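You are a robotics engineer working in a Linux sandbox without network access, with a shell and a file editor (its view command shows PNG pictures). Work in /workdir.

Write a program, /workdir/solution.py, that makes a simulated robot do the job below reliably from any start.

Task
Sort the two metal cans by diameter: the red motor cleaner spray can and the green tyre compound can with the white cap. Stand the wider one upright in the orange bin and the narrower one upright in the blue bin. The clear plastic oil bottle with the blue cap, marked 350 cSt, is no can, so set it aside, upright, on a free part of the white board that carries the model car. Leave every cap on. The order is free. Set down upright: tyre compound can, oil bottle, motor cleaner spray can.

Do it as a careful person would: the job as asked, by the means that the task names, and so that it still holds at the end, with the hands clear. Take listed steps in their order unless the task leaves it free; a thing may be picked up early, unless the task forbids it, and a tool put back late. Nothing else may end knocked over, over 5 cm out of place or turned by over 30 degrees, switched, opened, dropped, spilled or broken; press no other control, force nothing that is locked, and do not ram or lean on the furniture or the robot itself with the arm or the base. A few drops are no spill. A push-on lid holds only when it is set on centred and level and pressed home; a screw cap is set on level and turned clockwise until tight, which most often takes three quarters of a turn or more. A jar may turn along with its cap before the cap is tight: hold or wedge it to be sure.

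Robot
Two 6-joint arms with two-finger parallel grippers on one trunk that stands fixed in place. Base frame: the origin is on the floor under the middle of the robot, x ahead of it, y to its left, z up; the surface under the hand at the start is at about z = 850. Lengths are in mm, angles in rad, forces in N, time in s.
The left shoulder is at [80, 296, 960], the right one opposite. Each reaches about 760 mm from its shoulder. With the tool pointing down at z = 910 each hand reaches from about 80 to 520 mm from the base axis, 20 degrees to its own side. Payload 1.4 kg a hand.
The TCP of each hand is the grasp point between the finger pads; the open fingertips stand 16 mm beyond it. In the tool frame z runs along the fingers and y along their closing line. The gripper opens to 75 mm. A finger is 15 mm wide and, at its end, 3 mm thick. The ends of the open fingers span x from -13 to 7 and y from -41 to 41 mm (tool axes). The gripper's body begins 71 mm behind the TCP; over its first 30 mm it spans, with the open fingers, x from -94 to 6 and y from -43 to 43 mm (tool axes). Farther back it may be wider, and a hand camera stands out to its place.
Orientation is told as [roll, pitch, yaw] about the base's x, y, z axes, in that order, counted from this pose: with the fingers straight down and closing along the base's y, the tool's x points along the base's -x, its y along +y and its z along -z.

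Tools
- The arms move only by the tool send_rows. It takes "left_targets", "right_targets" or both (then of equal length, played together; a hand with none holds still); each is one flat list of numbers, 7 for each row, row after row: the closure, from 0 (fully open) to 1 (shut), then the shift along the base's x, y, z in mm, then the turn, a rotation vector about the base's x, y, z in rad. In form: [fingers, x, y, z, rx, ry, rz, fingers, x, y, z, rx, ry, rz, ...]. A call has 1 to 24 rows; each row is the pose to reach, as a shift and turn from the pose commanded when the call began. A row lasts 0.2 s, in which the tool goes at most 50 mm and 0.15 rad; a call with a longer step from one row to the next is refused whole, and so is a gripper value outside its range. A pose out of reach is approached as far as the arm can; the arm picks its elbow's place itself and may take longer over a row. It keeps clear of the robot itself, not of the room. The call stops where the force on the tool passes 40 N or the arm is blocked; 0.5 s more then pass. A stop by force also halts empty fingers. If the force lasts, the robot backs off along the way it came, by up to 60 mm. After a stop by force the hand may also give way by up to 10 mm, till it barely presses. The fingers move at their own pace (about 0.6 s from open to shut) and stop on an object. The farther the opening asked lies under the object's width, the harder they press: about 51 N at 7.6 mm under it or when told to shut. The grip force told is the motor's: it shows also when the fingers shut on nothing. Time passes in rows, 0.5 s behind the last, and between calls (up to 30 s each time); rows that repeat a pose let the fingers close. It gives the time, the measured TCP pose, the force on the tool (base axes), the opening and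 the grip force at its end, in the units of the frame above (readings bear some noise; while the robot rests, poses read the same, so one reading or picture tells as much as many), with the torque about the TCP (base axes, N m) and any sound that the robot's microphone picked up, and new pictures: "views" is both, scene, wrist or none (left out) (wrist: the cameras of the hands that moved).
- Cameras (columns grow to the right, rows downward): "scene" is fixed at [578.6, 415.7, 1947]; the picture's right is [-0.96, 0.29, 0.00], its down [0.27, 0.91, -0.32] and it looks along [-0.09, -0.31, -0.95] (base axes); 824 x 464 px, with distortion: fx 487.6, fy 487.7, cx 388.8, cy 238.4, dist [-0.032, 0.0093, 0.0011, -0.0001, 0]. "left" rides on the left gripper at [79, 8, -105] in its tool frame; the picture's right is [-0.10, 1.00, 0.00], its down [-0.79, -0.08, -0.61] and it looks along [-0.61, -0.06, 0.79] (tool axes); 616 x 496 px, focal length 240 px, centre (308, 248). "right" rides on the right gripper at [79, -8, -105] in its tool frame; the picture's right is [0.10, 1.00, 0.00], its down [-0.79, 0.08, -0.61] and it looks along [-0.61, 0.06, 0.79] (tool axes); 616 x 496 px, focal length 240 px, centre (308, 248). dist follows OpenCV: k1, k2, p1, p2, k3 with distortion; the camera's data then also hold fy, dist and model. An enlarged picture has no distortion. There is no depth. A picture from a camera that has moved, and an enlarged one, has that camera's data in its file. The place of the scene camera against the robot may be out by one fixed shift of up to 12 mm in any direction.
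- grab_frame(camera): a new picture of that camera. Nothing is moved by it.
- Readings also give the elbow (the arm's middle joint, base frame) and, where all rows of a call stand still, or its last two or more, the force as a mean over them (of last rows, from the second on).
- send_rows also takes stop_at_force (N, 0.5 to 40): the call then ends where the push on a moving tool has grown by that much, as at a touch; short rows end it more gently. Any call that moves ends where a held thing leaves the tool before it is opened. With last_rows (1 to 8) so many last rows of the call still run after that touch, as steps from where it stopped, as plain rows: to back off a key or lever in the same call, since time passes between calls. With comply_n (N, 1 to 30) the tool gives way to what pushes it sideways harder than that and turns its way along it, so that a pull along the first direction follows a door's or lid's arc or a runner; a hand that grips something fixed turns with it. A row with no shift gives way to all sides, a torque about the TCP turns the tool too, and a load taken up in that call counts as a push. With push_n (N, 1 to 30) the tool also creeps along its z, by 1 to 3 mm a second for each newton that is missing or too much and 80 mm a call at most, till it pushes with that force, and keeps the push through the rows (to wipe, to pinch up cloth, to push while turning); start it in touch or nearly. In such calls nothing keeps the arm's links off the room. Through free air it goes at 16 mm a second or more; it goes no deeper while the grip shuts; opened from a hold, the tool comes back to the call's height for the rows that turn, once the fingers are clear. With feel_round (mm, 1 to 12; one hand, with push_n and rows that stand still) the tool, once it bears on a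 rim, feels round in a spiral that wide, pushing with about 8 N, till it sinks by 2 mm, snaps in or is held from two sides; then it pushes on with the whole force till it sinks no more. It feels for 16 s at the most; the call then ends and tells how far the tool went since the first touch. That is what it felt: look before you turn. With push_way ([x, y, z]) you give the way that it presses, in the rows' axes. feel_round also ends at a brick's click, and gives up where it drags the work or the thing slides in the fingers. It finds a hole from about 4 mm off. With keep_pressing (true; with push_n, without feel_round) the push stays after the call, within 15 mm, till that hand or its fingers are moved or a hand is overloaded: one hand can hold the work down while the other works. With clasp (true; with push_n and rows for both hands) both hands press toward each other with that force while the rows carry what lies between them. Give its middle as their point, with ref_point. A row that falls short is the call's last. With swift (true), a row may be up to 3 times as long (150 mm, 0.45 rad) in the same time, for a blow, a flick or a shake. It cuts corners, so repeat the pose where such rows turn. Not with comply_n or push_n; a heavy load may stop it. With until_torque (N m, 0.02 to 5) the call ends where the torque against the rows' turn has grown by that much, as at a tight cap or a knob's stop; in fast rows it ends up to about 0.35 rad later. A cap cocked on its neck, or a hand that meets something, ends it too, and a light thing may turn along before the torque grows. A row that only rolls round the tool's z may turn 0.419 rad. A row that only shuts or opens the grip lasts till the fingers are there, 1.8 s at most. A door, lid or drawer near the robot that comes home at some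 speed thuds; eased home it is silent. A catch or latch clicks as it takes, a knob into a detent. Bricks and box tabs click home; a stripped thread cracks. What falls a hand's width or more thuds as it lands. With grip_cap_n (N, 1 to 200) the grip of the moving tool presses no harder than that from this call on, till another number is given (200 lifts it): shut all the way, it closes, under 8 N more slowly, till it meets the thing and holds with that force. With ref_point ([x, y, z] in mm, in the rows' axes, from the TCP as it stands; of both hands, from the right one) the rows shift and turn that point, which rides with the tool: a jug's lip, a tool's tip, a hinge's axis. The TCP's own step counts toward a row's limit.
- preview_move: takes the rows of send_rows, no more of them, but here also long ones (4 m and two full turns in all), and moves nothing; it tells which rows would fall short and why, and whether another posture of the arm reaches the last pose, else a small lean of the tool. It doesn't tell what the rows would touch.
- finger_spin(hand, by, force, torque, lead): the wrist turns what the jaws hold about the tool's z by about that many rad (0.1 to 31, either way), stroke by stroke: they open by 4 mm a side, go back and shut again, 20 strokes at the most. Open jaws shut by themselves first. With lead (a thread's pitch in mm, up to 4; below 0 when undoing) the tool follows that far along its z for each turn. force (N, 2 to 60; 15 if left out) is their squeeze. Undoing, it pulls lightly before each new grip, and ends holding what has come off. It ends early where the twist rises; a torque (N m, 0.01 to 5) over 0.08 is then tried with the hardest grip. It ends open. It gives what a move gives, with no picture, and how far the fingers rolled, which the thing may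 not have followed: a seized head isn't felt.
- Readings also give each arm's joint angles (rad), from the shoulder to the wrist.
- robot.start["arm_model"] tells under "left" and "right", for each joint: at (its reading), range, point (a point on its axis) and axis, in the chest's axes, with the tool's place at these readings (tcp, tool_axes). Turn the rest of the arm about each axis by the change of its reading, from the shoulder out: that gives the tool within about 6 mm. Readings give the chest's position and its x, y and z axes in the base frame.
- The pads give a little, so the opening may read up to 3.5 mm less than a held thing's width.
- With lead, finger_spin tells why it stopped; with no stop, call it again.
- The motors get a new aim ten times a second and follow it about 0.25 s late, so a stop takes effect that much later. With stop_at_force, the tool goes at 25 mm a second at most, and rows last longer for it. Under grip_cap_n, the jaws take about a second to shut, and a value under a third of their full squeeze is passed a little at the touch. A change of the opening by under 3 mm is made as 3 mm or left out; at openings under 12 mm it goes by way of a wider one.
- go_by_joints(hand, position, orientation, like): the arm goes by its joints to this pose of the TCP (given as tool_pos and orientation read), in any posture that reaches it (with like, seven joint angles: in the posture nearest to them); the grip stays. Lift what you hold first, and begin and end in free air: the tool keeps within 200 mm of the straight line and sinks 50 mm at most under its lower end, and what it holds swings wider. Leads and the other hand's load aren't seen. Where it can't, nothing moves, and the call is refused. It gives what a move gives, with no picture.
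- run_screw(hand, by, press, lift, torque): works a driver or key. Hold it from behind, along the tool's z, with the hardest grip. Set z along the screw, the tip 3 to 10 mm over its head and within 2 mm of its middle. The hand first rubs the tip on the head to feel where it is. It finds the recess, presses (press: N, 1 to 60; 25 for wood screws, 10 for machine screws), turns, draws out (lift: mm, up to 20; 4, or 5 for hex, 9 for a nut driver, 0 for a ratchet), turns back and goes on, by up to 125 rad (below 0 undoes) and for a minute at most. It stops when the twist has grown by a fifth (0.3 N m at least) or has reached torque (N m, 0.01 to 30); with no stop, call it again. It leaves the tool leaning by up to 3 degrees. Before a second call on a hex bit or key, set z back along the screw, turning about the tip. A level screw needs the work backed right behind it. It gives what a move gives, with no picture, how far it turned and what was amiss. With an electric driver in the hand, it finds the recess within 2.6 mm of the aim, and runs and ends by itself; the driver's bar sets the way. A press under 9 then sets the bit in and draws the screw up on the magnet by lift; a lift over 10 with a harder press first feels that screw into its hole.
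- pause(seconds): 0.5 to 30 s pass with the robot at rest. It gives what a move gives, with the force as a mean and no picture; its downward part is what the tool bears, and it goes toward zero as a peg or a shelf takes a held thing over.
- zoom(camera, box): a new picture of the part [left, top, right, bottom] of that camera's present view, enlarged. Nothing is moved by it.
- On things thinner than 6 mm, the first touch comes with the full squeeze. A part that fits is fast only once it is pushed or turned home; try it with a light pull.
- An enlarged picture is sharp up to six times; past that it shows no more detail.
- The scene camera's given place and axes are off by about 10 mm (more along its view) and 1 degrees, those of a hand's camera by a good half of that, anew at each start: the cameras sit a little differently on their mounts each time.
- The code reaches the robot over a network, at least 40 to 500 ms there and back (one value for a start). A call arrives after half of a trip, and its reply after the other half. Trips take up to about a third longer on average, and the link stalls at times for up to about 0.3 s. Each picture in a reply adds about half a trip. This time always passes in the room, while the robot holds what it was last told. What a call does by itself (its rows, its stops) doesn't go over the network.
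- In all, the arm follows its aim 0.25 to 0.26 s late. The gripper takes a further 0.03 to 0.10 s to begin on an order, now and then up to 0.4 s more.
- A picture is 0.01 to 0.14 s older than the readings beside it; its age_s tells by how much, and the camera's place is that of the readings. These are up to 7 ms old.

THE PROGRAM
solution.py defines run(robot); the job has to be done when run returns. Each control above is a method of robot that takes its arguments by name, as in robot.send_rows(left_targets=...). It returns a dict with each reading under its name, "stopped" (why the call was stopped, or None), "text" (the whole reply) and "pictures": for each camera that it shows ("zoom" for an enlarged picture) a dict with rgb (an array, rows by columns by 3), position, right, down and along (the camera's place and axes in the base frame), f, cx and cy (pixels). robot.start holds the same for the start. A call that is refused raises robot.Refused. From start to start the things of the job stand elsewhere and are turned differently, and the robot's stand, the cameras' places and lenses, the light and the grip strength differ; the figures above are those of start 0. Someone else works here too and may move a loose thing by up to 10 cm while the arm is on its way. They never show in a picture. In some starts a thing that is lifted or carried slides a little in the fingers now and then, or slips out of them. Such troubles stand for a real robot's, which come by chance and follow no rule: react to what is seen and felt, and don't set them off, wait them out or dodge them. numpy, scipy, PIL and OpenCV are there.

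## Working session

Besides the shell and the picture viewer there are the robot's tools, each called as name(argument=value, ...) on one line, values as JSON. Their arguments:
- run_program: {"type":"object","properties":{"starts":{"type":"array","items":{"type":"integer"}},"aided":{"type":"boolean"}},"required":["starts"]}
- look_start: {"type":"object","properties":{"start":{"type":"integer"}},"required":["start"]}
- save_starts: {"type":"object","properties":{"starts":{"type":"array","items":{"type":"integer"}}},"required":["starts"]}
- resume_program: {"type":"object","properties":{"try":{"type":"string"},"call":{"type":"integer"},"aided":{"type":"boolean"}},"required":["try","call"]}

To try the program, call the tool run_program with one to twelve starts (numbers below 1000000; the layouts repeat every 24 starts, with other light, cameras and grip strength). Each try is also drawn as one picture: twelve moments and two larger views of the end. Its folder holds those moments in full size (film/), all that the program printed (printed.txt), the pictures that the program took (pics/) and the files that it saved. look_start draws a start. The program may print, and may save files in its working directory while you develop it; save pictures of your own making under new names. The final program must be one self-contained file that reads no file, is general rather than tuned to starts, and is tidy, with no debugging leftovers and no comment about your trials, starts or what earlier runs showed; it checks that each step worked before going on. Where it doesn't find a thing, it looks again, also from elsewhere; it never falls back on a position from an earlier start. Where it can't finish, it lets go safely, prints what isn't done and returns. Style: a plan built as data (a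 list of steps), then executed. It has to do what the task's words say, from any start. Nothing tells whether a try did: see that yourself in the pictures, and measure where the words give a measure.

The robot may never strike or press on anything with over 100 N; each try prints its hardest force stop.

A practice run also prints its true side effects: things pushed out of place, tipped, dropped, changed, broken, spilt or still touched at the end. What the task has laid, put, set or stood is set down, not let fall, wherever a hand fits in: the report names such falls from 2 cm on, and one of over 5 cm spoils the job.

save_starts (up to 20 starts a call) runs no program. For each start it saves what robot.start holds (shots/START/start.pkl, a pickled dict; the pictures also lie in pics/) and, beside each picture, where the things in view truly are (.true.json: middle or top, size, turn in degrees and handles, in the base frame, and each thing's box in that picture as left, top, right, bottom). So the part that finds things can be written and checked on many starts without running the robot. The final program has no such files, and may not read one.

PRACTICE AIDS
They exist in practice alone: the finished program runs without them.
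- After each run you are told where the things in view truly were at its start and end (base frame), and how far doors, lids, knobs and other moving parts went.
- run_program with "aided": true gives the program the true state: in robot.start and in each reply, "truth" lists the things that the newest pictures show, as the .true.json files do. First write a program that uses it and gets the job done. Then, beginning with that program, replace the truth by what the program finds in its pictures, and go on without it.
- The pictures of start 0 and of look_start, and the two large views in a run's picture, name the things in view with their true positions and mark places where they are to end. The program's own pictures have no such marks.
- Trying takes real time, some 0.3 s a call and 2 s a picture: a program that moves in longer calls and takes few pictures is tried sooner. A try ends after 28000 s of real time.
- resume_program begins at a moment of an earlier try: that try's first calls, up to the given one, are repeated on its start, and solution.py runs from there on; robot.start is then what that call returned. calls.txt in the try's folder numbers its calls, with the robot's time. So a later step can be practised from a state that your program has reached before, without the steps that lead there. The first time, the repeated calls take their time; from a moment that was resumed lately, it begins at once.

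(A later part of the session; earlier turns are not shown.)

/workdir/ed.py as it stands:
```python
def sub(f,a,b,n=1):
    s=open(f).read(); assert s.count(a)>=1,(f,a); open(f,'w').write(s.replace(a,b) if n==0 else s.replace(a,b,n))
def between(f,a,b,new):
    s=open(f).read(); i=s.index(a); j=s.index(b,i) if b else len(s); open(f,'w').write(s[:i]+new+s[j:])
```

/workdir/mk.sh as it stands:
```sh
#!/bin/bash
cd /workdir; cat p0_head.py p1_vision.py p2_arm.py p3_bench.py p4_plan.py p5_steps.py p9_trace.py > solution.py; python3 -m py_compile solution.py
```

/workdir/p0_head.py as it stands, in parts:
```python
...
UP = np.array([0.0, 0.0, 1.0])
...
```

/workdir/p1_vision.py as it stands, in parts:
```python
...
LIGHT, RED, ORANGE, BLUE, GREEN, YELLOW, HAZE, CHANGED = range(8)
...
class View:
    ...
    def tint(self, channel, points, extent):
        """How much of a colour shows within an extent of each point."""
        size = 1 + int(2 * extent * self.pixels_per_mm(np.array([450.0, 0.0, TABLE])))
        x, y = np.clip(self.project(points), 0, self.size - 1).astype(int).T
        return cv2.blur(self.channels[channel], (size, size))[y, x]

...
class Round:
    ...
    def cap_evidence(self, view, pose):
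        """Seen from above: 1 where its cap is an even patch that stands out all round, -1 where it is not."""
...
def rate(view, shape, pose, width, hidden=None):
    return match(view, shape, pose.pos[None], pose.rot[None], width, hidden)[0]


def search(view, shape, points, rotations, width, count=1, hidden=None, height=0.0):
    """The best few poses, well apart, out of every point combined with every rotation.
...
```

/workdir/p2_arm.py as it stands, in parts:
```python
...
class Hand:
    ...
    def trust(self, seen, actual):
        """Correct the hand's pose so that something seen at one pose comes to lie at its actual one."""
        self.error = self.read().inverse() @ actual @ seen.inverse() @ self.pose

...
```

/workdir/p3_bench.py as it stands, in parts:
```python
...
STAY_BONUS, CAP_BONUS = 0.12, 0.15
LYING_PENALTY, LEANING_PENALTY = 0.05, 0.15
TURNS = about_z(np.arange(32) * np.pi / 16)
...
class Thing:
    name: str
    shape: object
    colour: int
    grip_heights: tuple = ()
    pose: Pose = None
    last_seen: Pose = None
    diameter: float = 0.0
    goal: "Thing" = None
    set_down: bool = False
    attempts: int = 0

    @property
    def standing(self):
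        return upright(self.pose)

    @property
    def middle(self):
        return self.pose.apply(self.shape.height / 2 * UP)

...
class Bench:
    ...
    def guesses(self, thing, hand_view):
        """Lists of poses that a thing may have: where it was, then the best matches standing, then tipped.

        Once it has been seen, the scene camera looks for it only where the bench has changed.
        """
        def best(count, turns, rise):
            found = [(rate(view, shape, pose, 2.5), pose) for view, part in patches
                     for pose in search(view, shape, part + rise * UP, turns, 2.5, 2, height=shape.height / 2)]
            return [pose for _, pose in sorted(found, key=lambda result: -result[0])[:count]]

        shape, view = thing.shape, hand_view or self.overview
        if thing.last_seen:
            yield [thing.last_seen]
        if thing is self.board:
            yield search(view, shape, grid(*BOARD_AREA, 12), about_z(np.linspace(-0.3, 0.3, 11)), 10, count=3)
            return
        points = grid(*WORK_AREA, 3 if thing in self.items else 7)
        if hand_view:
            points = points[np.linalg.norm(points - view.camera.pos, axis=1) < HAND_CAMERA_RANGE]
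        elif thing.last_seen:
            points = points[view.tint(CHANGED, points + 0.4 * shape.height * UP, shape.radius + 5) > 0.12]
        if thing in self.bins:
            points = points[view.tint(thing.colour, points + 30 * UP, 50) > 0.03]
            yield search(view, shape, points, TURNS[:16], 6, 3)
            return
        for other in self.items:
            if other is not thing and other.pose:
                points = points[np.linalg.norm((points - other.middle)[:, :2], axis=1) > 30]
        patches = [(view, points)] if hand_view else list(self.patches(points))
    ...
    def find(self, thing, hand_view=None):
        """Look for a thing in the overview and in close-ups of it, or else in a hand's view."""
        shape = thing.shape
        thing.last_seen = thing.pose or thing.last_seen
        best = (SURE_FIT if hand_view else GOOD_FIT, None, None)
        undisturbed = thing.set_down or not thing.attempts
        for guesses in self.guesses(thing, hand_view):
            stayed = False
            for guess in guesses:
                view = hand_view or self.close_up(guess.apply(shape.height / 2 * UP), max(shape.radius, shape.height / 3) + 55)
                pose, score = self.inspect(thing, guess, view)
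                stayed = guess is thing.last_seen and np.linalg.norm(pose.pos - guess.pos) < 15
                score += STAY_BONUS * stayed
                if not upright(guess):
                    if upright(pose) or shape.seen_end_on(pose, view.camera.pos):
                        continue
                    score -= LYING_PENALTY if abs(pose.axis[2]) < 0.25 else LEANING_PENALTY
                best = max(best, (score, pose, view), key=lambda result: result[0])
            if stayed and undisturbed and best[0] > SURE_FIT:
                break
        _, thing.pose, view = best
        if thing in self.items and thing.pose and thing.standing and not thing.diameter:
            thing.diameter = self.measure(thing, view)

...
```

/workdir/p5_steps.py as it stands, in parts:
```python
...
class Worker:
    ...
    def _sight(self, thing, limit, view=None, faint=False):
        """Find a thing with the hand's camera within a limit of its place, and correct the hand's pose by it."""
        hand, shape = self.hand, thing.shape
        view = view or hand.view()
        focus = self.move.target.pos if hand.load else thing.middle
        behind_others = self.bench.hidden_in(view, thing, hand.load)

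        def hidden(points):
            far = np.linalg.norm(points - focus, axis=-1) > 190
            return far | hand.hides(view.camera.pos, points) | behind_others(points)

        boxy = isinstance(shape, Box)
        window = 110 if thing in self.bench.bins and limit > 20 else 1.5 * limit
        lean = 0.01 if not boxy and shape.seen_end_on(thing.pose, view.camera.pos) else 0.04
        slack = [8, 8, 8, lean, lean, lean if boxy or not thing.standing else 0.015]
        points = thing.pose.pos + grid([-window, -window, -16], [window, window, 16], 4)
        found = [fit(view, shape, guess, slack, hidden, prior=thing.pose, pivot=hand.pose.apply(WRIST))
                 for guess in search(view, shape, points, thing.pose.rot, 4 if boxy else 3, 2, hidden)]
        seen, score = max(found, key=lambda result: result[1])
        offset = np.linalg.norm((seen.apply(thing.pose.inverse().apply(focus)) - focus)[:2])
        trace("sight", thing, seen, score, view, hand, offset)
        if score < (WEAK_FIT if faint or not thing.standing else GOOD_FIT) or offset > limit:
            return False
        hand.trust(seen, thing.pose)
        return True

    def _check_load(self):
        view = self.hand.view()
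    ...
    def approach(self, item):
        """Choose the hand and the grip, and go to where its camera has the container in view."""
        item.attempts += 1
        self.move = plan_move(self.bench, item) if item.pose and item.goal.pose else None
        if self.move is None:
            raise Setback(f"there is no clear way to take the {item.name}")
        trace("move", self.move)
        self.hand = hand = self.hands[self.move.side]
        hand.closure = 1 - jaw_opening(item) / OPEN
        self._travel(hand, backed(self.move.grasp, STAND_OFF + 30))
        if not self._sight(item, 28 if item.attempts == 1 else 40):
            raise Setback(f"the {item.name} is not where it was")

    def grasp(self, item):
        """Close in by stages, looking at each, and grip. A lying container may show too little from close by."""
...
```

```bash
cd /workdir && cat > /tmp/e1.py <<'EOF'
from ed import *
sub('p3_bench.py','''            found = [(rate(view, shape, pose, 2.5), pose) for view, part in patches
                     for pose in search(view, shape, part + rise * UP, turns, 2.5, 2, height=shape.height / 2)]
''','''            found = [(rate(view, shape, pose, 2.5) + CAP_BONUS * shape.cap_evidence(view, pose), pose)
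                     for view, part in patches
                     for pose in search(view, shape, part + rise * UP, turns, 2.5, 3, height=shape.height / 2)]
''')
sub('p3_bench.py','''        Once it has been seen, the scene camera looks for it only where the bench has changed.
''','''        Once a hand's camera has seen it, the scene camera looks for it only where the bench has changed.
''')
sub('p3_bench.py','''        elif thing.last_seen:
            points = points[view.tint(CHANGED''','''        elif thing.sighted:
            points = points[view.tint(CHANGED''')
sub('p3_bench.py','''    set_down: bool = False
    attempts: int = 0
''','''    sighted: bool = False
    missed_at: list = field(default_factory=list)
    set_down: bool = False
    attempts: int = 0
''')
sub('p3_bench.py','''                score += STAY_BONUS * stayed
''','''                misses = sum(np.linalg.norm(pose.pos - place) < 15 for place in thing.missed_at)
                score += STAY_BONUS * stayed - MISS_PENALTY * misses
''')
sub('p3_bench.py','LYING_PENALTY, LEANING_PENALTY = 0.05, 0.15','LYING_PENALTY, LEANING_PENALTY, MISS_PENALTY = 0.05, 0.15, 0.08')
sub('p5_steps.py','''        hand.trust(seen, thing.pose)
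        return True
''','''        hand.trust(seen, thing.pose)
        thing.sighted = True
        return True
''')
sub('p5_steps.py','''        if not self._sight(item, 28 if item.attempts == 1 else 40):
            raise''','''        if not self._sight(item, 28 if item.attempts == 1 else 40):
            item.missed_at.append(item.pose.pos)
            item.diameter = 0.0
            raise''')
EOF
PYTHONPATH=. python3 /tmp/e1.py && ./mk.sh && cat summ.py | head -60; ls runs | tail -3
```

```text
import sys,glob,re
for d in sorted(glob.glob('runs/%s_start*'%sys.argv[1]),key=lambda d:int(d.split('start')[1])):
    try: L=open(d+'/trace.txt').read().split('\n')
    except: print(d,'no trace'); continue
    ins=[l for l in L if l.startswith('inspect')]; ns=sum(l=='step survey' for l in L)
    si=[(l.split()[1],l.split()[2][:4],int(re.search(r'off (\d+)',l)[1]),float(re.search(r'score (\S+)',l)[1])) for l in L if l.startswith('sight')]
    lo=[(l.split()[1],float(l.split()[-1])) for l in L if l.startswith('load') and float(l.split()[-1])<0.4]
    F=max([sum(float(x)**2 for x in re.search(r'F \[(.*?)\]',l)[1].split(','))**.5 for l in L if l.startswith('send')]+[0])
    sb=[l[8:60] for l in L if l.startswith('SETBACK')]
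    mv=[(re.search(r'cost (\S+)',l)[1]) for l in L if l.startswith('move')]
    dr=[l[:28] for l in L if l.startswith("DROP")]; sb=dr+sb
    print(d[5:],'surveys',ns,'extra',len(ins)-6*ns,'Fmax %.0f'%F,'cost',','.join(mv),'| sight',' '.join('%s:%s:%d:%.2f'%x for x in si if x[2]>22 or x[3]<0.36),'| load',' '.join('%s:%.2f'%x for x in lo),sb or '')
021_start56
021_start57
021_start60
```

run_program(starts=[57,61,62,63,64,65,66,67], aided=true)

```text
start 57: the program ran to its end; ended at 384 s after 269 calls; force stops 0; side effects: none; picture: runs/022_start57/film.png
truly, at the start (base frame, mm): tyre compound can middle [527.0, -280.0, 897.0], turned -90.0 degrees; parts bin middle [370.0, -381.0, 875.0], turned -129.0 degrees; damper oil bottle middle [456.0, -164.0, 905.0], turned -28.0 degrees; set-up board middle [808.0, -100.0, 860.0], turned -90.0 degrees; motor cleaner can middle [512.0, -16.0, 939.0], turned -44.0 degrees; parts bin middle [356.0, 131.0, 875.0], turned -111.0 degrees; battery pack middle [650.0, 320.0, 862.0], turned -83.0 degrees; lap timer reset key middle [658.0, 477.0, 866.0], slid to -0.0 (shut 0.0, open 1.0); battery pack middle [718.0, 275.0, 862.0], turned -86.0 degrees; pocket lap timer middle [670.0, 490.0, 859.0], turned -90.0 degrees; tools drawer middle [481.0, -700.0, 652.0], slid to 0.0 (shut 0.0, open 380.0); cleaning swab middle [715.0, 152.0, 855.0], turned -22.0 degrees; spray button middle [512.0, -16.0, 1037.0], slid to -0.0 (shut 0.0, open 3.0); measuring cup middle [380.0, -80.0, 879.0], turned -90.0 degrees; battery pack middle [785.0, 270.0, 862.0], turned -93.0 degrees; dusting brush middle [638.0, -594.0, 858.0], turned -20.0 degrees
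truly, at the end (base frame, mm): tyre compound can middle [373.0, -380.0, 899.0], turned -42.0 degrees; parts bin middle [370.0, -381.0, 875.0], turned -129.0 degrees; damper oil bottle middle [649.0, -202.0, 922.0], turned -37.0 degrees; set-up board middle [808.0, -100.0, 860.0], turned -90.0 degrees; motor cleaner can middle [359.0, 133.0, 943.0], turned -26.0 degrees; parts bin middle [356.0, 131.0, 875.0], turned -112.0 degrees; dauber cap middle [373.0, -380.0, 909.0], turned -42.0 degrees; spray button middle [359.0, 133.0, 1041.0], slid to -0.0 (shut 0.0, open 3.0)
truly, parts that move: lap timer reset key slides from 0 (shut) to 1 (open) mm: -0 at the start, -0 to -0 on the way, -0 at the end; tools drawer slides from 0 (shut) to 380 (open) mm: 0 at the start, 0 to 0 on the way, 0 at the end; spray button slides from 0 (shut) to 3 (open) mm: -0 at the start, -0 to -0 on the way, -0 at the end; wheel hub turns from 0 (shut) to 360 (open) degrees: 0 at the start, 0 to 0 on the way, 0 at the end; rear axle turns from 0 (shut) to 360 (open) degrees: 0 at the start, 0 to 0 on the way, 0 at the end; pinion gear turns from 0 (shut) to 360 (open) degrees: -0 at the start, -0 to -0 on the way, -0 at the end
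Setback: the motor cleaner spray can slipped out of the hand.
Setback: the motor cleaner spray can slipped out of the hand.
Done: the tyre compound can (54 mm across) stands in its place, the blue bin.
Done: the motor cleaner spray can (66 mm across) stands in its place, the orange bin.
Done: the oil bottle (37 mm across) stands in its place, the white board.

start 61: the program ran to its end; ended at 453 s after 390 calls; force stops 0; side effects: oil tipped; oil was dropped, not set down; damper oil bottle was let fall 13 cm into its place; picture: runs/022_start61/film.png
truly, at the start (base frame, mm): tyre compound can middle [527.0, -80.0, 897.0], turned -90.0 degrees; parts bin middle [405.0, -169.0, 875.0], turned -163.0 degrees; damper oil bottle middle [458.0, 21.0, 905.0], turned 113.0 degrees; set-up board middle [808.0, 100.0, 860.0], turned -90.0 degrees; motor cleaner can middle [509.0, 158.0, 939.0], turned 13.0 degrees; parts bin middle [444.0, 315.0, 875.0], turned 109.0 degrees; measuring cup middle [380.0, 120.0, 879.0], turned -90.0 degrees; spray button middle [509.0, 158.0, 1037.0], slid to -0.0 (shut 0.0, open 3.0); dauber cap middle [526.0, -80.0, 907.0], turned -90.0 degrees; oil bottle cap middle [458.0, 21.0, 955.0], turned 113.0 degrees; tools drawer middle [481.0, -500.0, 652.0], slid to 0.0 (shut 0.0, open 380.0); spur gear middle [660.0, -254.0, 859.0], turned -90.0 degrees; dusting brush middle [638.0, -394.0, 858.0], turned -20.0 degrees; parts tray middle [660.0, -230.0, 863.0], turned -90.0 degrees; spur gear middle [660.0, -204.0, 859.0], turned -90.0 degrees; rear axle middle [649.0, 92.0, 904.0], turned to 0.0 degrees (shut 0.0, open 360.0)
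truly, at the end (base frame, mm): tyre compound can middle [410.0, -167.0, 899.0], turned -84.0 degrees; parts bin middle [408.0, -168.0, 875.0], turned -163.0 degrees; damper oil bottle middle [463.0, 242.0, 869.0], turned 110.0 degrees; set-up board middle [808.0, 100.0, 860.0], turned -90.0 degrees; motor cleaner can middle [449.0, 315.0, 943.0], turned 45.0 degrees; parts bin middle [448.0, 315.0, 875.0], turned 109.0 degrees; spray button middle [449.0, 315.0, 1041.0], slid to -0.0 (shut 0.0, open 3.0)
truly, parts that move: spray button slides from 0 (shut) to 3 (open) mm: -0 at the start, -0 to -0 on the way, -0 at the end; tools drawer slides from 0 (shut) to 380 (open) mm: 0 at the start, 0 to 0 on the way, 0 at the end; rear axle turns from 0 (shut) to 360 (open) degrees: 0 at the start, 0 to 0 on the way, 0 at the end; wheel hub turns from 0 (shut) to 360 (open) degrees: 0 at the start, 0 to 0 on the way, 0 at the end; pinion gear turns from 0 (shut) to 360 (open) degrees: -0 at the start, -0 to -0 on the way, -0 at the end
Setback: the oil bottle slipped out of the hand.
Setback: there is no clear way to take the oil bottle.
Setback: there is no clear way to take the oil bottle.
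Setback: there is no clear way to take the oil bottle.
Setback: there is no clear way to take the oil bottle.
Setback: there is no clear way to take the oil bottle.
Setback: there is no clear way to take the oil bottle.
Setback: there is no clear way to take the oil bottle.
Setback: there is no clear way to take the oil bottle.
Done: the tyre compound can (53 mm across) stands in its place, the blue bin.
Done: the motor cleaner spray can (67 mm across) stands in its place, the orange bin.
NOT done: the oil bottle does not stand in its place.

start 62: the program ran to its end; ended at 209 s after 161 calls; force stops 0; side effects: none; picture: runs/022_start62/film.png
truly, at the start (base frame, mm): tyre compound can middle [527.0, 20.0, 897.0], turned -90.0 degrees; parts bin middle [415.0, -76.0, 875.0], turned -98.0 degrees; damper oil bottle middle [377.0, 144.0, 905.0], turned -164.0 degrees; set-up board middle [808.0, 200.0, 860.0], turned -90.0 degrees; motor cleaner can middle [497.0, 244.0, 939.0], turned 169.0 degrees; parts bin middle [418.0, 483.0, 875.0], turned 118.0 degrees; measuring cup middle [380.0, 220.0, 879.0], turned -90.0 degrees; oil bottle cap middle [377.0, 144.0, 955.0], turned -164.0 degrees; spray button middle [497.0, 244.0, 1037.0], slid to -0.0 (shut 0.0, open 3.0); dusting brush middle [638.0, -294.0, 858.0], turned -20.0 degrees; tools drawer middle [481.0, -400.0, 652.0], slid to 0.0 (shut 0.0, open 380.0); spur gear middle [660.0, -154.0, 859.0], turned -90.0 degrees; parts tray middle [660.0, -130.0, 863.0], turned -90.0 degrees; spur gear middle [660.0, -104.0, 859.0], turned -90.0 degrees; dauber cap middle [526.0, 20.0, 907.0], turned -90.0 degrees; rear axle middle [649.0, 192.0, 904.0], turned to 0.0 degrees (shut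 0.0, open 360.0)
truly, at the end (base frame, mm): tyre compound can middle [417.0, -82.0, 899.0], turned -135.0 degrees; parts bin middle [416.0, -77.0, 875.0], turned -98.0 degrees; damper oil bottle middle [647.0, 305.0, 922.0], turned -106.0 degrees; set-up board middle [808.0, 200.0, 860.0], turned -90.0 degrees; motor cleaner can middle [423.0, 485.0, 943.0], turned -157.0 degrees; parts bin middle [420.0, 484.0, 875.0], turned 118.0 degrees; spray button middle [423.0, 485.0, 1041.0], slid to -0.0 (shut 0.0, open 3.0)
truly, parts that move: spray button slides from 0 (shut) to 3 (open) mm: -0 at the start, -0 to -0 on the way, -0 at the end; tools drawer slides from 0 (shut) to 380 (open) mm: 0 at the start, 0 to 0 on the way, 0 at the end; rear axle turns from 0 (shut) to 360 (open) degrees: 0 at the start, 0 to 0 on the way, 0 at the end; wheel hub turns from 0 (shut) to 360 (open) degrees: 0 at the start, 0 to 0 on the way, 0 at the end; pinion gear turns from 0 (shut) to 360 (open) degrees: -0 at the start, -0 to -0 on the way, -0 at the end; lap timer reset key slides from 0 (shut) to 1 (open) mm: -0 at the start, -0 to -0 on the way, -0 at the end
Done: the tyre compound can (54 mm across) stands in its place, the blue bin.
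Done: the motor cleaner spray can (66 mm across) stands in its place, the orange bin.
Done: the oil bottle (39 mm across) stands in its place, the white board.

start 63: the program ran to its end; ended at 247 s after 158 calls; force stops 0; side effects: none; picture: runs/022_start63/film.png
truly, at the start (base frame, mm): tyre compound can middle [527.0, -280.0, 897.0], turned -90.0 degrees; parts bin middle [360.0, -208.0, 875.0], turned 3.0 degrees; damper oil bottle middle [499.0, -213.0, 905.0], turned 81.0 degrees; set-up board middle [808.0, -100.0, 860.0], turned -90.0 degrees; motor cleaner can middle [516.0, -14.0, 939.0], turned 81.0 degrees; parts bin middle [339.0, 164.0, 875.0], turned 77.0 degrees; dauber cap middle [526.0, -280.0, 907.0], turned -90.0 degrees; oil bottle cap middle [499.0, -213.0, 955.0], turned 81.0 degrees; battery pack middle [650.0, 320.0, 862.0], turned -83.0 degrees; spur gear middle [660.0, -404.0, 859.0], turned -90.0 degrees; parts tray middle [660.0, -430.0, 863.0], turned -90.0 degrees; spur gear middle [660.0, -454.0, 859.0], turned -90.0 degrees; lap timer reset key middle [658.0, 477.0, 866.0], slid to -0.0 (shut 0.0, open 1.0); battery pack middle [718.0, 275.0, 862.0], turned -86.0 degrees; dusting brush middle [638.0, -594.0, 858.0], turned -20.0 degrees; measuring cup middle [380.0, -80.0, 879.0], turned -90.0 degrees
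truly, at the end (base frame, mm): tyre compound can middle [367.0, -207.0, 899.0], turned -79.0 degrees; parts bin middle [363.0, -207.0, 875.0], turned 3.0 degrees; damper oil bottle middle [656.0, -198.0, 922.0], turned 106.0 degrees; set-up board middle [808.0, -100.0, 860.0], turned -90.0 degrees; motor cleaner can middle [337.0, 164.0, 943.0], turned 96.0 degrees; parts bin middle [339.0, 164.0, 875.0], turned 77.0 degrees; spray button middle [337.0, 164.0, 1041.0], slid to -0.0 (shut 0.0, open 3.0); dauber cap middle [367.0, -207.0, 909.0], turned -79.0 degrees
truly, parts that move: lap timer reset key slides from 0 (shut) to 1 (open) mm: -0 at the start, -0 to -0 on the way, -0 at the end; spray button slides from 0 (shut) to 3 (open) mm: -0 at the start, -0 to -0 on the way, -0 at the end; wheel hub turns from 0 (shut) to 360 (open) degrees: 0 at the start, 0 to 0 on the way, 0 at the end; rear axle turns from 0 (shut) to 360 (open) degrees: 0 at the start, 0 to 0 on the way, 0 at the end; pinion gear turns from 0 (shut) to 360 (open) degrees: -0 at the start, -0 to -0 on the way, -0 at the end
Done: the tyre compound can (54 mm across) stands in its place, the blue bin.
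Done: the motor cleaner spray can (67 mm across) stands in its place, the orange bin.
Done: the oil bottle (38 mm across) stands in its place, the white board.

start 64: the program ran to its end; ended at 236 s after 155 calls; force stops 0; side effects: none; picture: runs/022_start64/film.png
truly, at the start (base frame, mm): tyre compound can middle [527.0, -280.0, 897.0], turned -90.0 degrees; parts bin middle [344.0, -276.0, 875.0], turned -49.0 degrees; damper oil bottle middle [413.0, -142.0, 905.0], turned 2.0 degrees; set-up board middle [808.0, -100.0, 860.0], turned -90.0 degrees; motor cleaner can middle [494.0, 2.0, 939.0], turned -169.0 degrees; parts bin middle [380.0, 142.0, 875.0], turned 154.0 degrees; battery pack middle [650.0, 320.0, 862.0], turned -83.0 degrees; battery pack middle [718.0, 275.0, 862.0], turned -86.0 degrees; pocket lap timer middle [670.0, 490.0, 859.0], turned -90.0 degrees; tools drawer middle [481.0, -700.0, 652.0], slid to 0.0 (shut 0.0, open 380.0); spray button middle [494.0, 2.0, 1037.0], slid to -0.0 (shut 0.0, open 3.0); cleaning swab middle [715.0, 152.0, 855.0], turned -22.0 degrees; dusting brush middle [638.0, -594.0, 858.0], turned -20.0 degrees; measuring cup middle [380.0, -80.0, 879.0], turned -90.0 degrees; battery pack middle [785.0, 270.0, 862.0], turned -93.0 degrees; dauber cap middle [526.0, -280.0, 907.0], turned -90.0 degrees
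truly, at the end (base frame, mm): tyre compound can middle [348.0, -277.0, 899.0], turned -124.0 degrees; parts bin middle [346.0, -276.0, 875.0], turned -49.0 degrees; damper oil bottle middle [655.0, -203.0, 922.0], turned 47.0 degrees; set-up board middle [808.0, -100.0, 860.0], turned -90.0 degrees; motor cleaner can middle [387.0, 140.0, 943.0], turned -158.0 degrees; parts bin middle [383.0, 141.0, 875.0], turned 154.0 degrees; dauber cap middle [348.0, -277.0, 909.0], turned -124.0 degrees
truly, parts that move: tools drawer slides from 0 (shut) to 380 (open) mm: 0 at the start, 0 to 0 on the way, 0 at the end; spray button slides from 0 (shut) to 3 (open) mm: -0 at the start, -0 to -0 on the way, -0 at the end; wheel hub turns from 0 (shut) to 360 (open) degrees: 0 at the start, 0 to 0 on the way, 0 at the end; rear axle turns from 0 (shut) to 360 (open) degrees: 0 at the start, 0 to 0 on the way, 0 at the end; pinion gear turns from 0 (shut) to 360 (open) degrees: -0 at the start, -0 to -0 on the way, -0 at the end
Done: the tyre compound can (54 mm across) stands in its place, the blue bin.
Done: the motor cleaner spray can (66 mm across) stands in its place, the orange bin.
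Done: the oil bottle (38 mm across) stands in its place, the white board.

start 65: the program ran to its end; ended at 281 s after 175 calls; force stops 0; side effects: none; picture: runs/022_start65/film.png
truly, at the start (base frame, mm): tyre compound can middle [527.0, -80.0, 897.0], turned -90.0 degrees; parts bin middle [338.0, -171.0, 875.0], turned -89.0 degrees; damper oil bottle middle [530.0, 116.0, 905.0], turned -114.0 degrees; set-up board middle [808.0, 100.0, 860.0], turned -90.0 degrees; motor cleaner can middle [517.0, 254.0, 939.0], turned 78.0 degrees; parts bin middle [376.0, 320.0, 875.0], turned -27.0 degrees; spray button middle [517.0, 254.0, 1037.0], slid to -0.0 (shut 0.0, open 3.0); dauber cap middle [526.0, -80.0, 907.0], turned -90.0 degrees; spur gear middle [660.0, -254.0, 859.0], turned -90.0 degrees; dusting brush middle [638.0, -394.0, 858.0], turned -20.0 degrees; parts tray middle [660.0, -230.0, 863.0], turned -90.0 degrees; spur gear middle [660.0, -204.0, 859.0], turned -90.0 degrees; measuring cup middle [380.0, 120.0, 879.0], turned -90.0 degrees; battery pack middle [650.0, 520.0, 862.0], turned -83.0 degrees; oil bottle cap middle [530.0, 116.0, 955.0], turned -114.0 degrees; battery pack middle [718.0, 475.0, 862.0], turned -86.0 degrees
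truly, at the end (base frame, mm): tyre compound can middle [339.0, -169.0, 899.0], turned -26.0 degrees; parts bin middle [338.0, -171.0, 875.0], turned -89.0 degrees; damper oil bottle middle [644.0, 203.0, 922.0], turned -115.0 degrees; set-up board middle [808.0, 100.0, 860.0], turned -90.0 degrees; motor cleaner can middle [381.0, 320.0, 943.0], turned 85.0 degrees; parts bin middle [377.0, 320.0, 875.0], turned -28.0 degrees; spray button middle [381.0, 320.0, 1041.0], slid to -0.0 (shut 0.0, open 3.0); dauber cap middle [339.0, -169.0, 909.0], turned -26.0 degrees
truly, parts that move: spray button slides from 0 (shut) to 3 (open) mm: -0 at the start, -0 to -0 on the way, -0 at the end; wheel hub turns from 0 (shut) to 360 (open) degrees: 0 at the start, 0 to 0 on the way, 0 at the end; pinion gear turns from 0 (shut) to 360 (open) degrees: -0 at the start, -0 to -0 on the way, -0 at the end; rear axle turns from 0 (shut) to 360 (open) degrees: 0 at the start, 0 to 0 on the way, 0 at the end
Done: the tyre compound can (54 mm across) stands in its place, the blue bin.
Done: the motor cleaner spray can (66 mm across) stands in its place, the orange bin.
Done: the oil bottle (37 mm across) stands in its place, the white board.

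start 66: the program ran to its end; ended at 293 s after 201 calls; force stops 0; side effects: none; picture: runs/022_start66/film.png
truly, at the start (base frame, mm): tyre compound can middle [527.0, -280.0, 897.0], turned -90.0 degrees; parts bin middle [354.0, -274.0, 875.0], turned -144.0 degrees; damper oil bottle middle [523.0, -82.0, 905.0], turned -57.0 degrees; set-up board middle [808.0, -100.0, 860.0], turned -90.0 degrees; motor cleaner can middle [516.0, 82.0, 939.0], turned -5.0 degrees; parts bin middle [325.0, 180.0, 875.0], turned 175.0 degrees; dauber cap middle [526.0, -280.0, 907.0], turned -90.0 degrees; battery pack middle [650.0, 320.0, 862.0], turned -83.0 degrees; spur gear middle [660.0, -404.0, 859.0], turned -90.0 degrees; parts tray middle [660.0, -430.0, 863.0], turned -90.0 degrees; spur gear middle [660.0, -454.0, 859.0], turned -90.0 degrees; spray button middle [516.0, 82.0, 1037.0], slid to -0.0 (shut 0.0, open 3.0); lap timer reset key middle [658.0, 477.0, 866.0], slid to -0.0 (shut 0.0, open 1.0); battery pack middle [718.0, 275.0, 862.0], turned -86.0 degrees; dusting brush middle [638.0, -594.0, 858.0], turned -20.0 degrees; lap timer start key middle [658.0, 503.0, 866.0], slid to -0.0 (shut 0.0, open 1.0)
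truly, at the end (base frame, mm): tyre compound can middle [360.0, -272.0, 899.0], turned -69.0 degrees; parts bin middle [358.0, -274.0, 875.0], turned -144.0 degrees; damper oil bottle middle [654.0, -203.0, 922.0], turned -77.0 degrees; set-up board middle [808.0, -100.0, 860.0], turned -90.0 degrees; motor cleaner can middle [331.0, 180.0, 943.0], turned -12.0 degrees; parts bin middle [328.0, 179.0, 875.0], turned 175.0 degrees; dauber cap middle [360.0, -272.0, 909.0], turned -69.0 degrees; spray button middle [331.0, 180.0, 1041.0], slid to -0.0 (shut 0.0, open 3.0)
truly, parts that move: spray button slides from 0 (shut) to 3 (open) mm: -0 at the start, -0 to -0 on the way, -0 at the end; lap timer reset key slides from 0 (shut) to 1 (open) mm: -0 at the start, -0 to -0 on the way, -0 at the end; lap timer start key slides from 0 (shut) to 1 (open) mm: -0 at the start, -0 to -0 on the way, -0 at the end; wheel hub turns from 0 (shut) to 360 (open) degrees: 0 at the start, 0 to 0 on the way, 0 at the end; rear axle turns from 0 (shut) to 360 (open) degrees: 0 at the start, 0 to 0 on the way, 0 at the end; pinion gear turns from 0 (shut) to 360 (open) degrees: -0 at the start, -0 to -0 on the way, -0 at the end
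Setback: the tyre compound can slipped out of the hand.
Done: the tyre compound can (52 mm across) stands in its place, the blue bin.
Done: the motor cleaner spray can (66 mm across) stands in its place, the orange bin.
Done: the oil bottle (38 mm across) stands in its place, the white board.

start 67: the program ran to its end; ended at 206 s after 168 calls; force stops 0; side effects: none; picture: runs/022_start67/film.png
truly, at the start (base frame, mm): tyre compound can middle [527.0, 20.0, 897.0], turned -90.0 degrees; parts bin middle [389.0, -107.0, 875.0], turned 18.0 degrees; damper oil bottle middle [444.0, 153.0, 905.0], turned 167.0 degrees; set-up board middle [808.0, 200.0, 860.0], turned -90.0 degrees; motor cleaner can middle [489.0, 325.0, 939.0], turned 103.0 degrees; parts bin middle [387.0, 471.0, 875.0], turned 107.0 degrees; measuring cup middle [380.0, 220.0, 879.0], turned -90.0 degrees; oil bottle cap middle [444.0, 153.0, 955.0], turned 167.0 degrees; dusting brush middle [638.0, -294.0, 858.0], turned -20.0 degrees; tools drawer middle [481.0, -400.0, 652.0], slid to 0.0 (shut 0.0, open 380.0); spur gear middle [660.0, -154.0, 859.0], turned -90.0 degrees; parts tray middle [660.0, -130.0, 863.0], turned -90.0 degrees; spur gear middle [660.0, -104.0, 859.0], turned -90.0 degrees; dauber cap middle [526.0, 20.0, 907.0], turned -90.0 degrees; rear axle middle [649.0, 192.0, 904.0], turned to 0.0 degrees (shut 0.0, open 360.0); sponge middle [750.0, -400.0, 869.0]
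truly, at the end (base frame, mm): tyre compound can middle [396.0, -104.0, 899.0], turned -90.0 degrees; parts bin middle [391.0, -106.0, 875.0], turned 19.0 degrees; damper oil bottle middle [656.0, 309.0, 922.0], turned -169.0 degrees; set-up board middle [808.0, 200.0, 860.0], turned -90.0 degrees; motor cleaner can middle [392.0, 474.0, 943.0], turned 122.0 degrees; parts bin middle [388.0, 472.0, 875.0], turned 107.0 degrees; measuring cup middle [380.0, 220.0, 879.0], turned -90.0 degrees
truly, parts that move: tools drawer slides from 0 (shut) to 380 (open) mm: 0 at the start, 0 to 0 on the way, 0 at the end; rear axle turns from 0 (shut) to 360 (open) degrees: 0 at the start, 0 to 0 on the way, 0 at the end; tyres drawer slides from 0 (shut) to 380 (open) mm: 0 at the start, 0 to 0 on the way, 0 at the end; spray button slides from 0 (shut) to 3 (open) mm: -0 at the start, -0 to -0 on the way, -0 at the end; wheel hub turns from 0 (shut) to 360 (open) degrees: 0 at the start, 0 to 0 on the way, 0 at the end; pinion gear turns from 0 (shut) to 360 (open) degrees: -0 at the start, -0 to -0 on the way, -0 at the end
Done: the tyre compound can (53 mm across) stands in its place, the blue bin.
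Done: the motor cleaner spray can (66 mm across) stands in its place, the orange bin.
Done: the oil bottle (37 mm across) stands in its place, the white board.
```

```bash
cd /workdir && python3 summ.py 022; grep -n -E "^(step|SETBACK|move|truth|load|touch)" runs/022_start61/trace.txt | cut -c1-220 | sed -n '1,200p' | grep -n -A40 "approach oil" | head -70
```

```text
022_start57 surveys 6 extra 33 Fmax 13 cost 8.6,13.8,0.2,0.2,0.2 | sight 35:whit:4:0.31 | load  ['the motor cleaner spray can slipped out of the hand', 'the motor cleaner spray can slipped out of the hand']
022_start61 surveys 12 extra 105 Fmax 13 cost 0.6,13.2,4.4 | sight  | load 21:0.07 ['the oil bottle slipped out of the hand', 'there is no clear way to take the oil bottle', 'there is no clear way to take the oil bottle', 'there is no clear way to take the oil bottle', 'there is no clear way to take the oil bottle', 'there is no clear way to take the oil bottle', 'there is no clear way to take the oil bottle', 'there is no clear way to take the oil bottle', 'there is no clear way to take the oil bottle']
022_start62 surveys 4 extra 15 Fmax 14 cost 0.7,17.9,10.9 | sight  | load  
022_start63 surveys 4 extra 15 Fmax 13 cost 0.6,28.2,4.6 | sight  | load  
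022_start64 surveys 4 extra 15 Fmax 13 cost 7.7,0.4,15.5 | sight  | load  
022_start65 surveys 4 extra 15 Fmax 16 cost 8.6,0.9,25.0 | sight  | load  
022_start66 surveys 5 extra 24 Fmax 14 cost 5.6,5.6,0.4,26.5 | sight  | load  ['the tyre compound can slipped out of the hand']
022_start67 surveys 4 extra 15 Fmax 12 cost 9.1,0.8,15.3 | sight  | load 14:0.36 
30:111:step approach oil bottle
31-112:move left pitch 0.7 grasp [456.3  20.5 904.1] swing 0.21 target [640.1 201.5 866.4] cost 13.2 white board 898.0
32-116:step grasp oil bottle
33-133:step lift oil bottle
34-135:truth ('damper oi', [456.0, 21.0, 918.0], 112.0, 7)
35-137:truth ('damper oi', [457.0, 21.0, 968.0], 112.0, 14)
36-139:load 20 oil bottle slid [ -1.1  -1.2 -31.5] [ 0.4 -0.3 -0. ] score 0.67
37-140:step carry oil bottle
38-142:truth ('damper oi', [575.0, 209.0, 1010.0], 123.0, 15)
39-144:truth ('damper oi', [570.0, 211.0, 1000.0], 141.0, 19)
40-146:truth ('damper oi', [469.0, 235.0, 869.0], 120.0, 91)
41-147:load 21 oil bottle slid [ 4.8 -3.2 -0.9] [-0.4  0.1 -0. ] score 0.07
42-149:truth ('damper oi', [463.0, 242.0, 869.0], 110.0, 90)
43-151:SETBACK the oil bottle slipped out of the hand
44-152:step put_back
45-154:step withdraw
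46-157:step retire
47-160:step survey
48-178:step approach tyre compound can
49-179:move right pitch 0.53 grasp [524.2 -79.2 886.1] swing -0.04 target [ 403.6 -169.7  852.6] cost 4.4 blue bin 898.0
50-183:step grasp tyre compound can
51-200:step lift tyre compound can
52-201:truth ('tyre comp', [525.0, -82.0, 913.0], -86.0, 2)
53-203:truth ('tyre comp', [512.0, -88.0, 971.0], -86.0, 2)
54-205:truth ('tyre comp', [513.0, -88.0, 984.0], -86.0, 2)
55-207:load 29 tyre compo slid [-0.  -0.1 -0.4] [ 0.   0.1 -0. ] score 0.77
56-208:step carry tyre compound can
57-210:truth ('tyre comp', [347.0, -141.0, 995.0], -82.0, 3)
58-212:truth ('tyre comp', [344.0, -142.0, 987.0], -82.0, 3)
59-214:load 30 tyre compo slid [-0.9 -0.4 -0.3] [-0.2  0.1 -0. ] score 0.75
60-216:truth ('tyre comp', [401.0, -170.0, 954.0], -84.0, 1)
61-219:load 32 tyre compo slid [-0.6  0.3  0. ] [0.1 0.1 0. ] score 0.77
62-222:step set_down tyre compound can
63-223:truth ('tyre comp', [409.0, -167.0, 930.0], -84.0, 2)
64-225:load 34 tyre compo slid [ 0.2 -0.8  0.6] [-0.1 -0.  -0. ] score 0.73
65-227:touch 11 28.1 [ 3.38  1.3  33.48]
66-228:truth ('tyre comp', [408.0, -167.0, 900.0], -84.0, 3)
67-230:load 36 tyre compo slid [ 2.  3. -1.] [0.7 0.2 0. ] score 0.63
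68-231:touch 14 30.59 [4.68 4.23 1.89]
69-233:step withdraw
70-236:step retire
--
73:258:step approach oil bottle
74-259:SETBACK there is no clear way to take the oil bottle
75-260:step put_back
76-261:step withdraw
77-262:step retire
78-263:step survey
79:281:step approach oil bottle
80-282:SETBACK there is no clear way to take the oil bottle
81-283:step put_back
82-284:step withdraw
83-285:step retire
84-286:step survey
85:304:step approach oil bottle
86-305:SETBACK there is no clear way to take the oil bottle
87-306:step put_back
88-307:step withdraw
89-308:step retire
90-309:step survey
91:327:step approach oil bottle
92-328:SETBACK there is no clear way to take the oil bottle
93-329:step put_back
94-330:step withdraw
95-331:step retire
96-332:step survey
97:350:step approach oil bottle
98-351:SETBACK there is no clear way to take the oil bottle
99-352:step put_back
100-353:step withdraw
```

View /workdir/runs/022_start61/film.png

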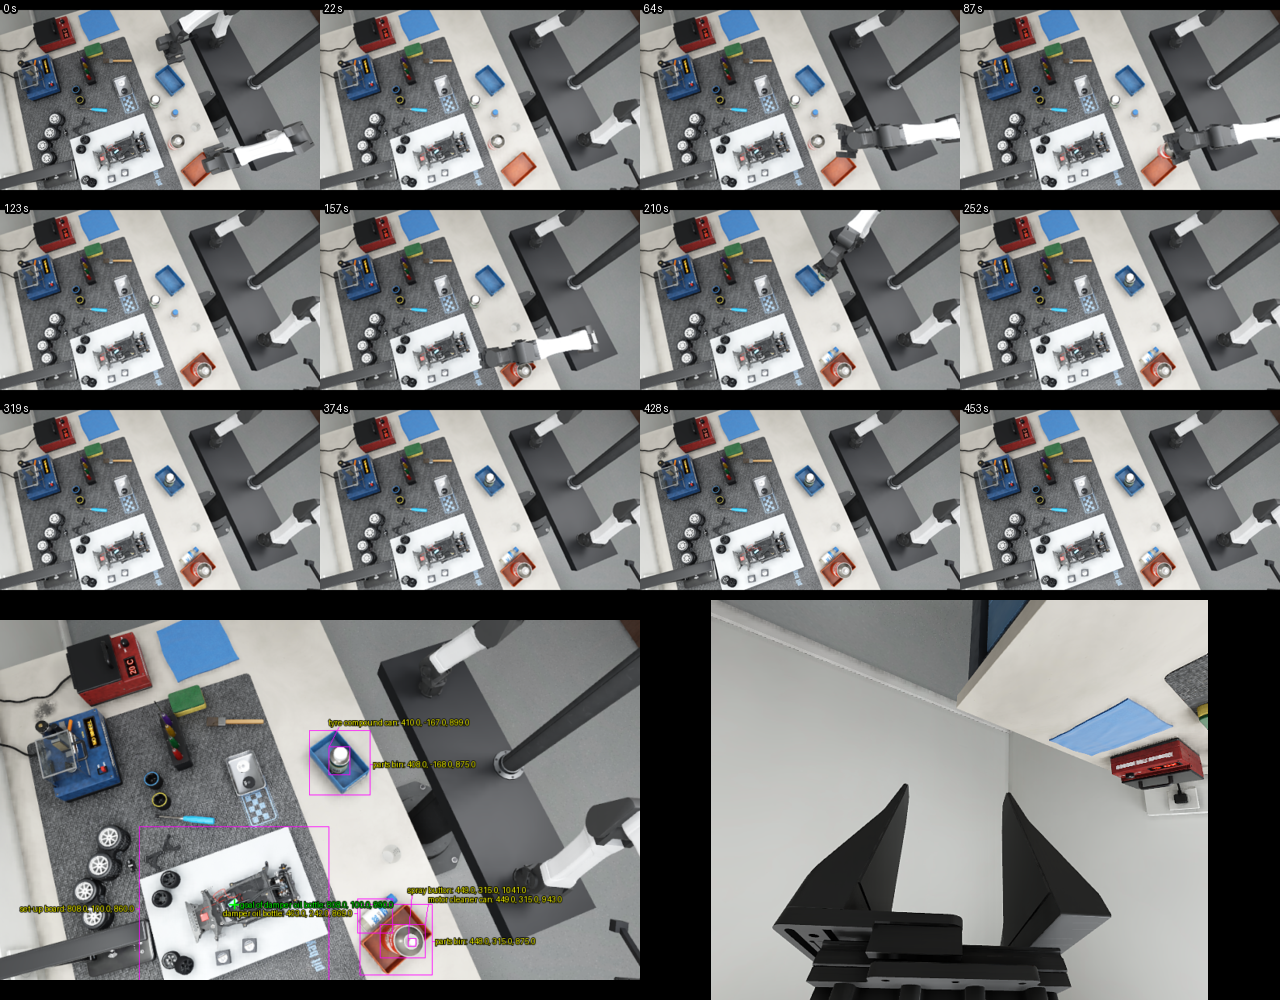

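```bash
cd /workdir && sed -n 128,152p runs/022_start61/trace.txt | cut -c1-200; cat slips.py | head -40; ls runs/022_start61/ | head -50 | tr '\n' ' '
```

```text
miss 25 [ 1.38  0.26 -1.3 ]
send l 139.9 [455.5  21.2 903.6] F [-5.0, 2.9, 0.3] gap 62.7 0.0 
sight 19 oil bottle off 1 [-1.2  0.9 -0.6] [0.1 0.5 0. ] score 0.71 err [7.4 6.6 3.9] [0.1 0.3 3.1]
miss 0 [-0.   -0.03 -0.17]
send l 142.4 [457.9  19.4 904.8] F [-1.5, 1.1, 0.5] gap 34.8 59.6 
step lift oil bottle
send l 144.0 [456.4  20.2 916.7] F [-0.9, -0.7, -2.4] gap 34.8 59.8 
truth ('damper oi', [456.0, 21.0, 918.0], 112.0, 7)
send l 145.3 [457.7  19.8 927.5] F [0.5, 0.3, -3.5] gap 34.8 59.5 
truth ('damper oi', [457.0, 21.0, 968.0], 112.0, 14)
send l 147.1 [459.5  18.8 994.2] F [-2.4, 1.6, -4.6] gap 34.2 59.8 
load 20 oil bottle slid [ -1.1  -1.2 -31.5] [ 0.4 -0.3 -0. ] score 0.67
step carry oil bottle
route [ 579.  216. 1024.]
truth ('damper oi', [575.0, 209.0, 1010.0], 123.0, 15)
send l 151.7 [ 578.6  214.4 1036. ] F [4.3, -0.4, 2.0] gap 34.2 60.0 
truth ('damper oi', [570.0, 211.0, 1000.0], 141.0, 19)
send l 153.1 [ 578.6  214.4 1025. ] F [-8.4, 1.5, -4.3] gap 32.1 30.0 
truth ('damper oi', [469.0, 235.0, 869.0], 120.0, 91)
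load 21 oil bottle slid [ 4.8 -3.2 -0.9] [-0.4  0.1 -0. ] score 0.07
sight 22 white boar off 12 [10.4  4.9  4. ] [-0.1 -1.8 -0.2] score 0.86 err [ 8.5 -0.4 -1.4] [0.1 2.1 2.7]
truth ('damper oi', [463.0, 242.0, 869.0], 110.0, 90)
send l 157.0 [ 574.   207.6 1029.3] F [1.3, -0.8, 1.0] gap 0.0 41.9 stopped in row 1 (left hand): the held thing left the tool; the commanded pose is now the measured one
SETBACK the oil bottle slipped out of the hand
step put_back
import sys,glob,re
import numpy as np
n={}
for d in sorted(glob.glob('runs/01[2-9]_start*')+glob.glob('runs/0[2-9]*_start*')):
    try: L=open(d+'/trace.txt').read().split('\n')
    except: continue
    out=[]; key=None
    for l in L:
        if l.startswith('move'): mv=(float(l.split()[3]),float(re.search(r'grasp \[(.*?)\]',l)[1].split()[2])-850)
        if l.startswith('step lift'): key=l.split()[2]; n[key]=n.get(key,0)+1; step='lift'
        if l.startswith('step carry'): step='carry'
        if l.startswith('step set_down'): key=None
        if key and l.startswith('load'):
            v=np.array(re.findall(r'\[(.*?)\]',l)[0].split(),float)
            if np.linalg.norm(v)>7: out.append('%s:%s slid %.0f (p%.1f h%.0f)'%(key,step,np.linalg.norm(v),*mv))
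        if key and 'slipped' in l: out.append('%s:%s OUT (p%.1f h%.0f)'%(key,step,*mv))
    if out: print(d[5:],'; '.join(out))
print(n)
calls.txt film film.png fit001_sight.jpg fit002_sight.jpg fit003_sight.jpg fit004_sight.jpg fit005_sight.jpg fit006_load.jpg fit007_load.jpg fit008_sight.jpg fit009_load.jpg fit010_sight.jpg fit011_load.jpg fit012_sight.jpg fit013_load.jpg fit014_sight.jpg fit015_sight.jpg fit016_sight.jpg fit017_sight.jpg fit018_sight.jpg fit019_sight.jpg fit020_load.jpg fit021_load.jpg fit022_sight.jpg fit023_sight.jpg fit024_sight.jpg fit025_sight.jpg fit026_sight.jpg fit027_sight.jpg fit028_sight.jpg fit029_load.jpg fit030_load.jpg fit031_sight.jpg fit032_load.jpg fit033_sight.jpg fit034_load.jpg fit035_sight.jpg fit036_load.jpg pics printed.txt solution.py trace.txt truth.jsonl 
```

```bash
cd /workdir && for f in runs/0{14,15,16,17,18,19,20,21,22}_start*/trace.txt; do awk -v f=$f '/^load/{ s=$0; match(s,/slid \[[^]]*\]/); t=substr(s,RSTART+6,RLENGTH-7); split(t,a," "); if ((a[3]<-5 || a[3]>5) && $NF>0.34) print f, step, s} /^step/{step=$2}' $f; done | cut -c6-170
```

```text
014_start13/trace.txt lift load 37 oil bottle slid [  2.2  -2.  -22.7] [-0.4 -0.3  0.1] score 0.79
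014_start16/trace.txt carry load 7 motor clea slid [-0.8 -0.  -7.1] [-0.   0.1  0. ] score 0.81
015_start14/trace.txt lift load 6 motor clea slid [-21.1   4.1 -24.3] [0.2 0.  0. ] score 0.83
015_start2/trace.txt lift load 7 motor clea slid [-11.7   6.5 -18.7] [-0.1 -0.9 -0. ] score 0.84
015_start20/trace.txt set_down load 45 tyre compo slid [ 0.5  1.3 -5.6] [2.3 0.7 0. ] score 0.46
015_start23/trace.txt lift load 7 motor clea slid [ -7.    3.2 -12. ] [-0.1 -2.3 -0. ] score 0.82
015_start23/trace.txt lift load 22 oil bottle slid [ -1.6  -1.3 -17.4] [-1.1  1.   0. ] score 0.82
015_start8/trace.txt lift load 6 motor clea slid [ -7.9   6.4 -16.6] [-0.7 -1.8  0. ] score 0.82
016_start16/trace.txt lift load 34 oil bottle slid [  2.1  -0.1 -11.5] [ 1.5 -3.5  0. ] score 0.76
016_start2/trace.txt lift load 38 oil bottle slid [  2.4   2.  -14.5] [-0.1 -0.5  0. ] score 0.8
016_start2/trace.txt carry load 50 motor clea slid [ -0.5  -2.5 -87.6] [-0.7  0.1 -0. ] score 0.74
017_start13/trace.txt set_down load 14 motor clea slid [-2.9 -0.  -6.5] [0.1 1.  0. ] score 0.76
017_start16/trace.txt lift load 34 oil bottle slid [  4.1   1.4 -11.9] [ 0.9 -2.2 -0. ] score 0.73
017_start16/trace.txt lift load 49 oil bottle slid [ -3.8  13.1 -46.5] [28.  10.8  0.9] score 0.8
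017_start2/trace.txt lift load 6 motor clea slid [-11.8   7.1 -17.7] [-0.3 -0.8 -0.2] score 0.84
017_start4/trace.txt lift load 43 oil bottle slid [ -9.7   6.1 -31.2] [ 5.7  8.7 -0.2] score 0.49
017_start6/trace.txt lift load 7 motor clea slid [-14.3   3.5 -16.7] [-0.7 -1.4  0.1] score 0.82
017_start6/trace.txt lift load 30 tyre compo slid [ -2.8   2.3 -26.3] [ 1.1 -0.2 -0.1] score 0.82
017_start6/trace.txt set_down load 37 tyre compo slid [ 0.2  0.5 -5.8] [ 5.9  0.1 -0.2] score 0.73
017_start6/trace.txt lift load 43 oil bottle slid [  2.4   1.8 -56.9] [ 0.5 -0.6  0. ] score 0.75
018_start16/trace.txt lift load 36 oil bottle slid [ -1.5   1.9 -15.6] [ 1.4  0.3 -0. ] score 0.61
018_start2/trace.txt lift load 6 motor clea slid [ -9.7   5.5 -15. ] [-0.3 -1.1 -0. ] score 0.85
019_start16/trace.txt lift load 20 tyre compo slid [ -3.3   1.3 -21.4] [ 1.2 -0.4 -0. ] score 0.83
019_start16/trace.txt lift load 47 oil bottle slid [  4.7 -11.8  -7.1] [0.1 0.  0.2] score 0.44
019_start16/trace.txt carry load 49 oil bottle slid [-10.4  -5.3   5.8] [ 0.1 -0.2 -0.1] score 0.5
019_start16/trace.txt lift load 62 oil bottle slid [-3.9 11.7 -8.3] [-0.3 -0.1  1. ] score 0.42
019_start16/trace.txt set_down load 64 oil bottle slid [-11.3  -4.9   6.2] [ 0.1 -0.2 -0.2] score 0.51
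019_start16/trace.txt set_down load 65 oil bottle slid [11.9  4.1 -5.6] [-0.   0.1 -0.3] score 0.49
019_start16/trace.txt lift load 76 oil bottle slid [ 13.    4.7 -25.2] [-0.7 -0.5  0. ] score 0.69
021_start54/trace.txt lift load 27 tyre compo slid [ -2.3   0.7 -11.6] [ 0.2  0.3 -0. ] score 0.74
022_start57/trace.txt set_down load 36 oil bottle slid [-0.7  0.3  5.6] [0.3 0.  0. ] score 0.59
022_start61/trace.txt carry load 9 motor clea slid [ 0.6 -0.6 -6.5] [ 0.1 -0.4 -0. ] score 0.82
022_start61/trace.txt lift load 20 oil bottle slid [ -1.1  -1.2 -31.5] [ 0.4 -0.3 -0. ] score 0.67
022_start62/trace.txt lift load 19 oil bottle slid [  3.5  -1.  -30.5] [ 0.6 -0.9 -0. ] score 0.52
022_start63/trace.txt lift load 6 motor clea slid [ -4.8  -5.8 -11.2] [ 0.7 -1.5  0. ] score 0.82
022_start65/trace.txt lift load 38 oil bottle slid [ 1.1  2.1 -9.1] [ 1.2 -1.1 -0. ] score 0.71
```

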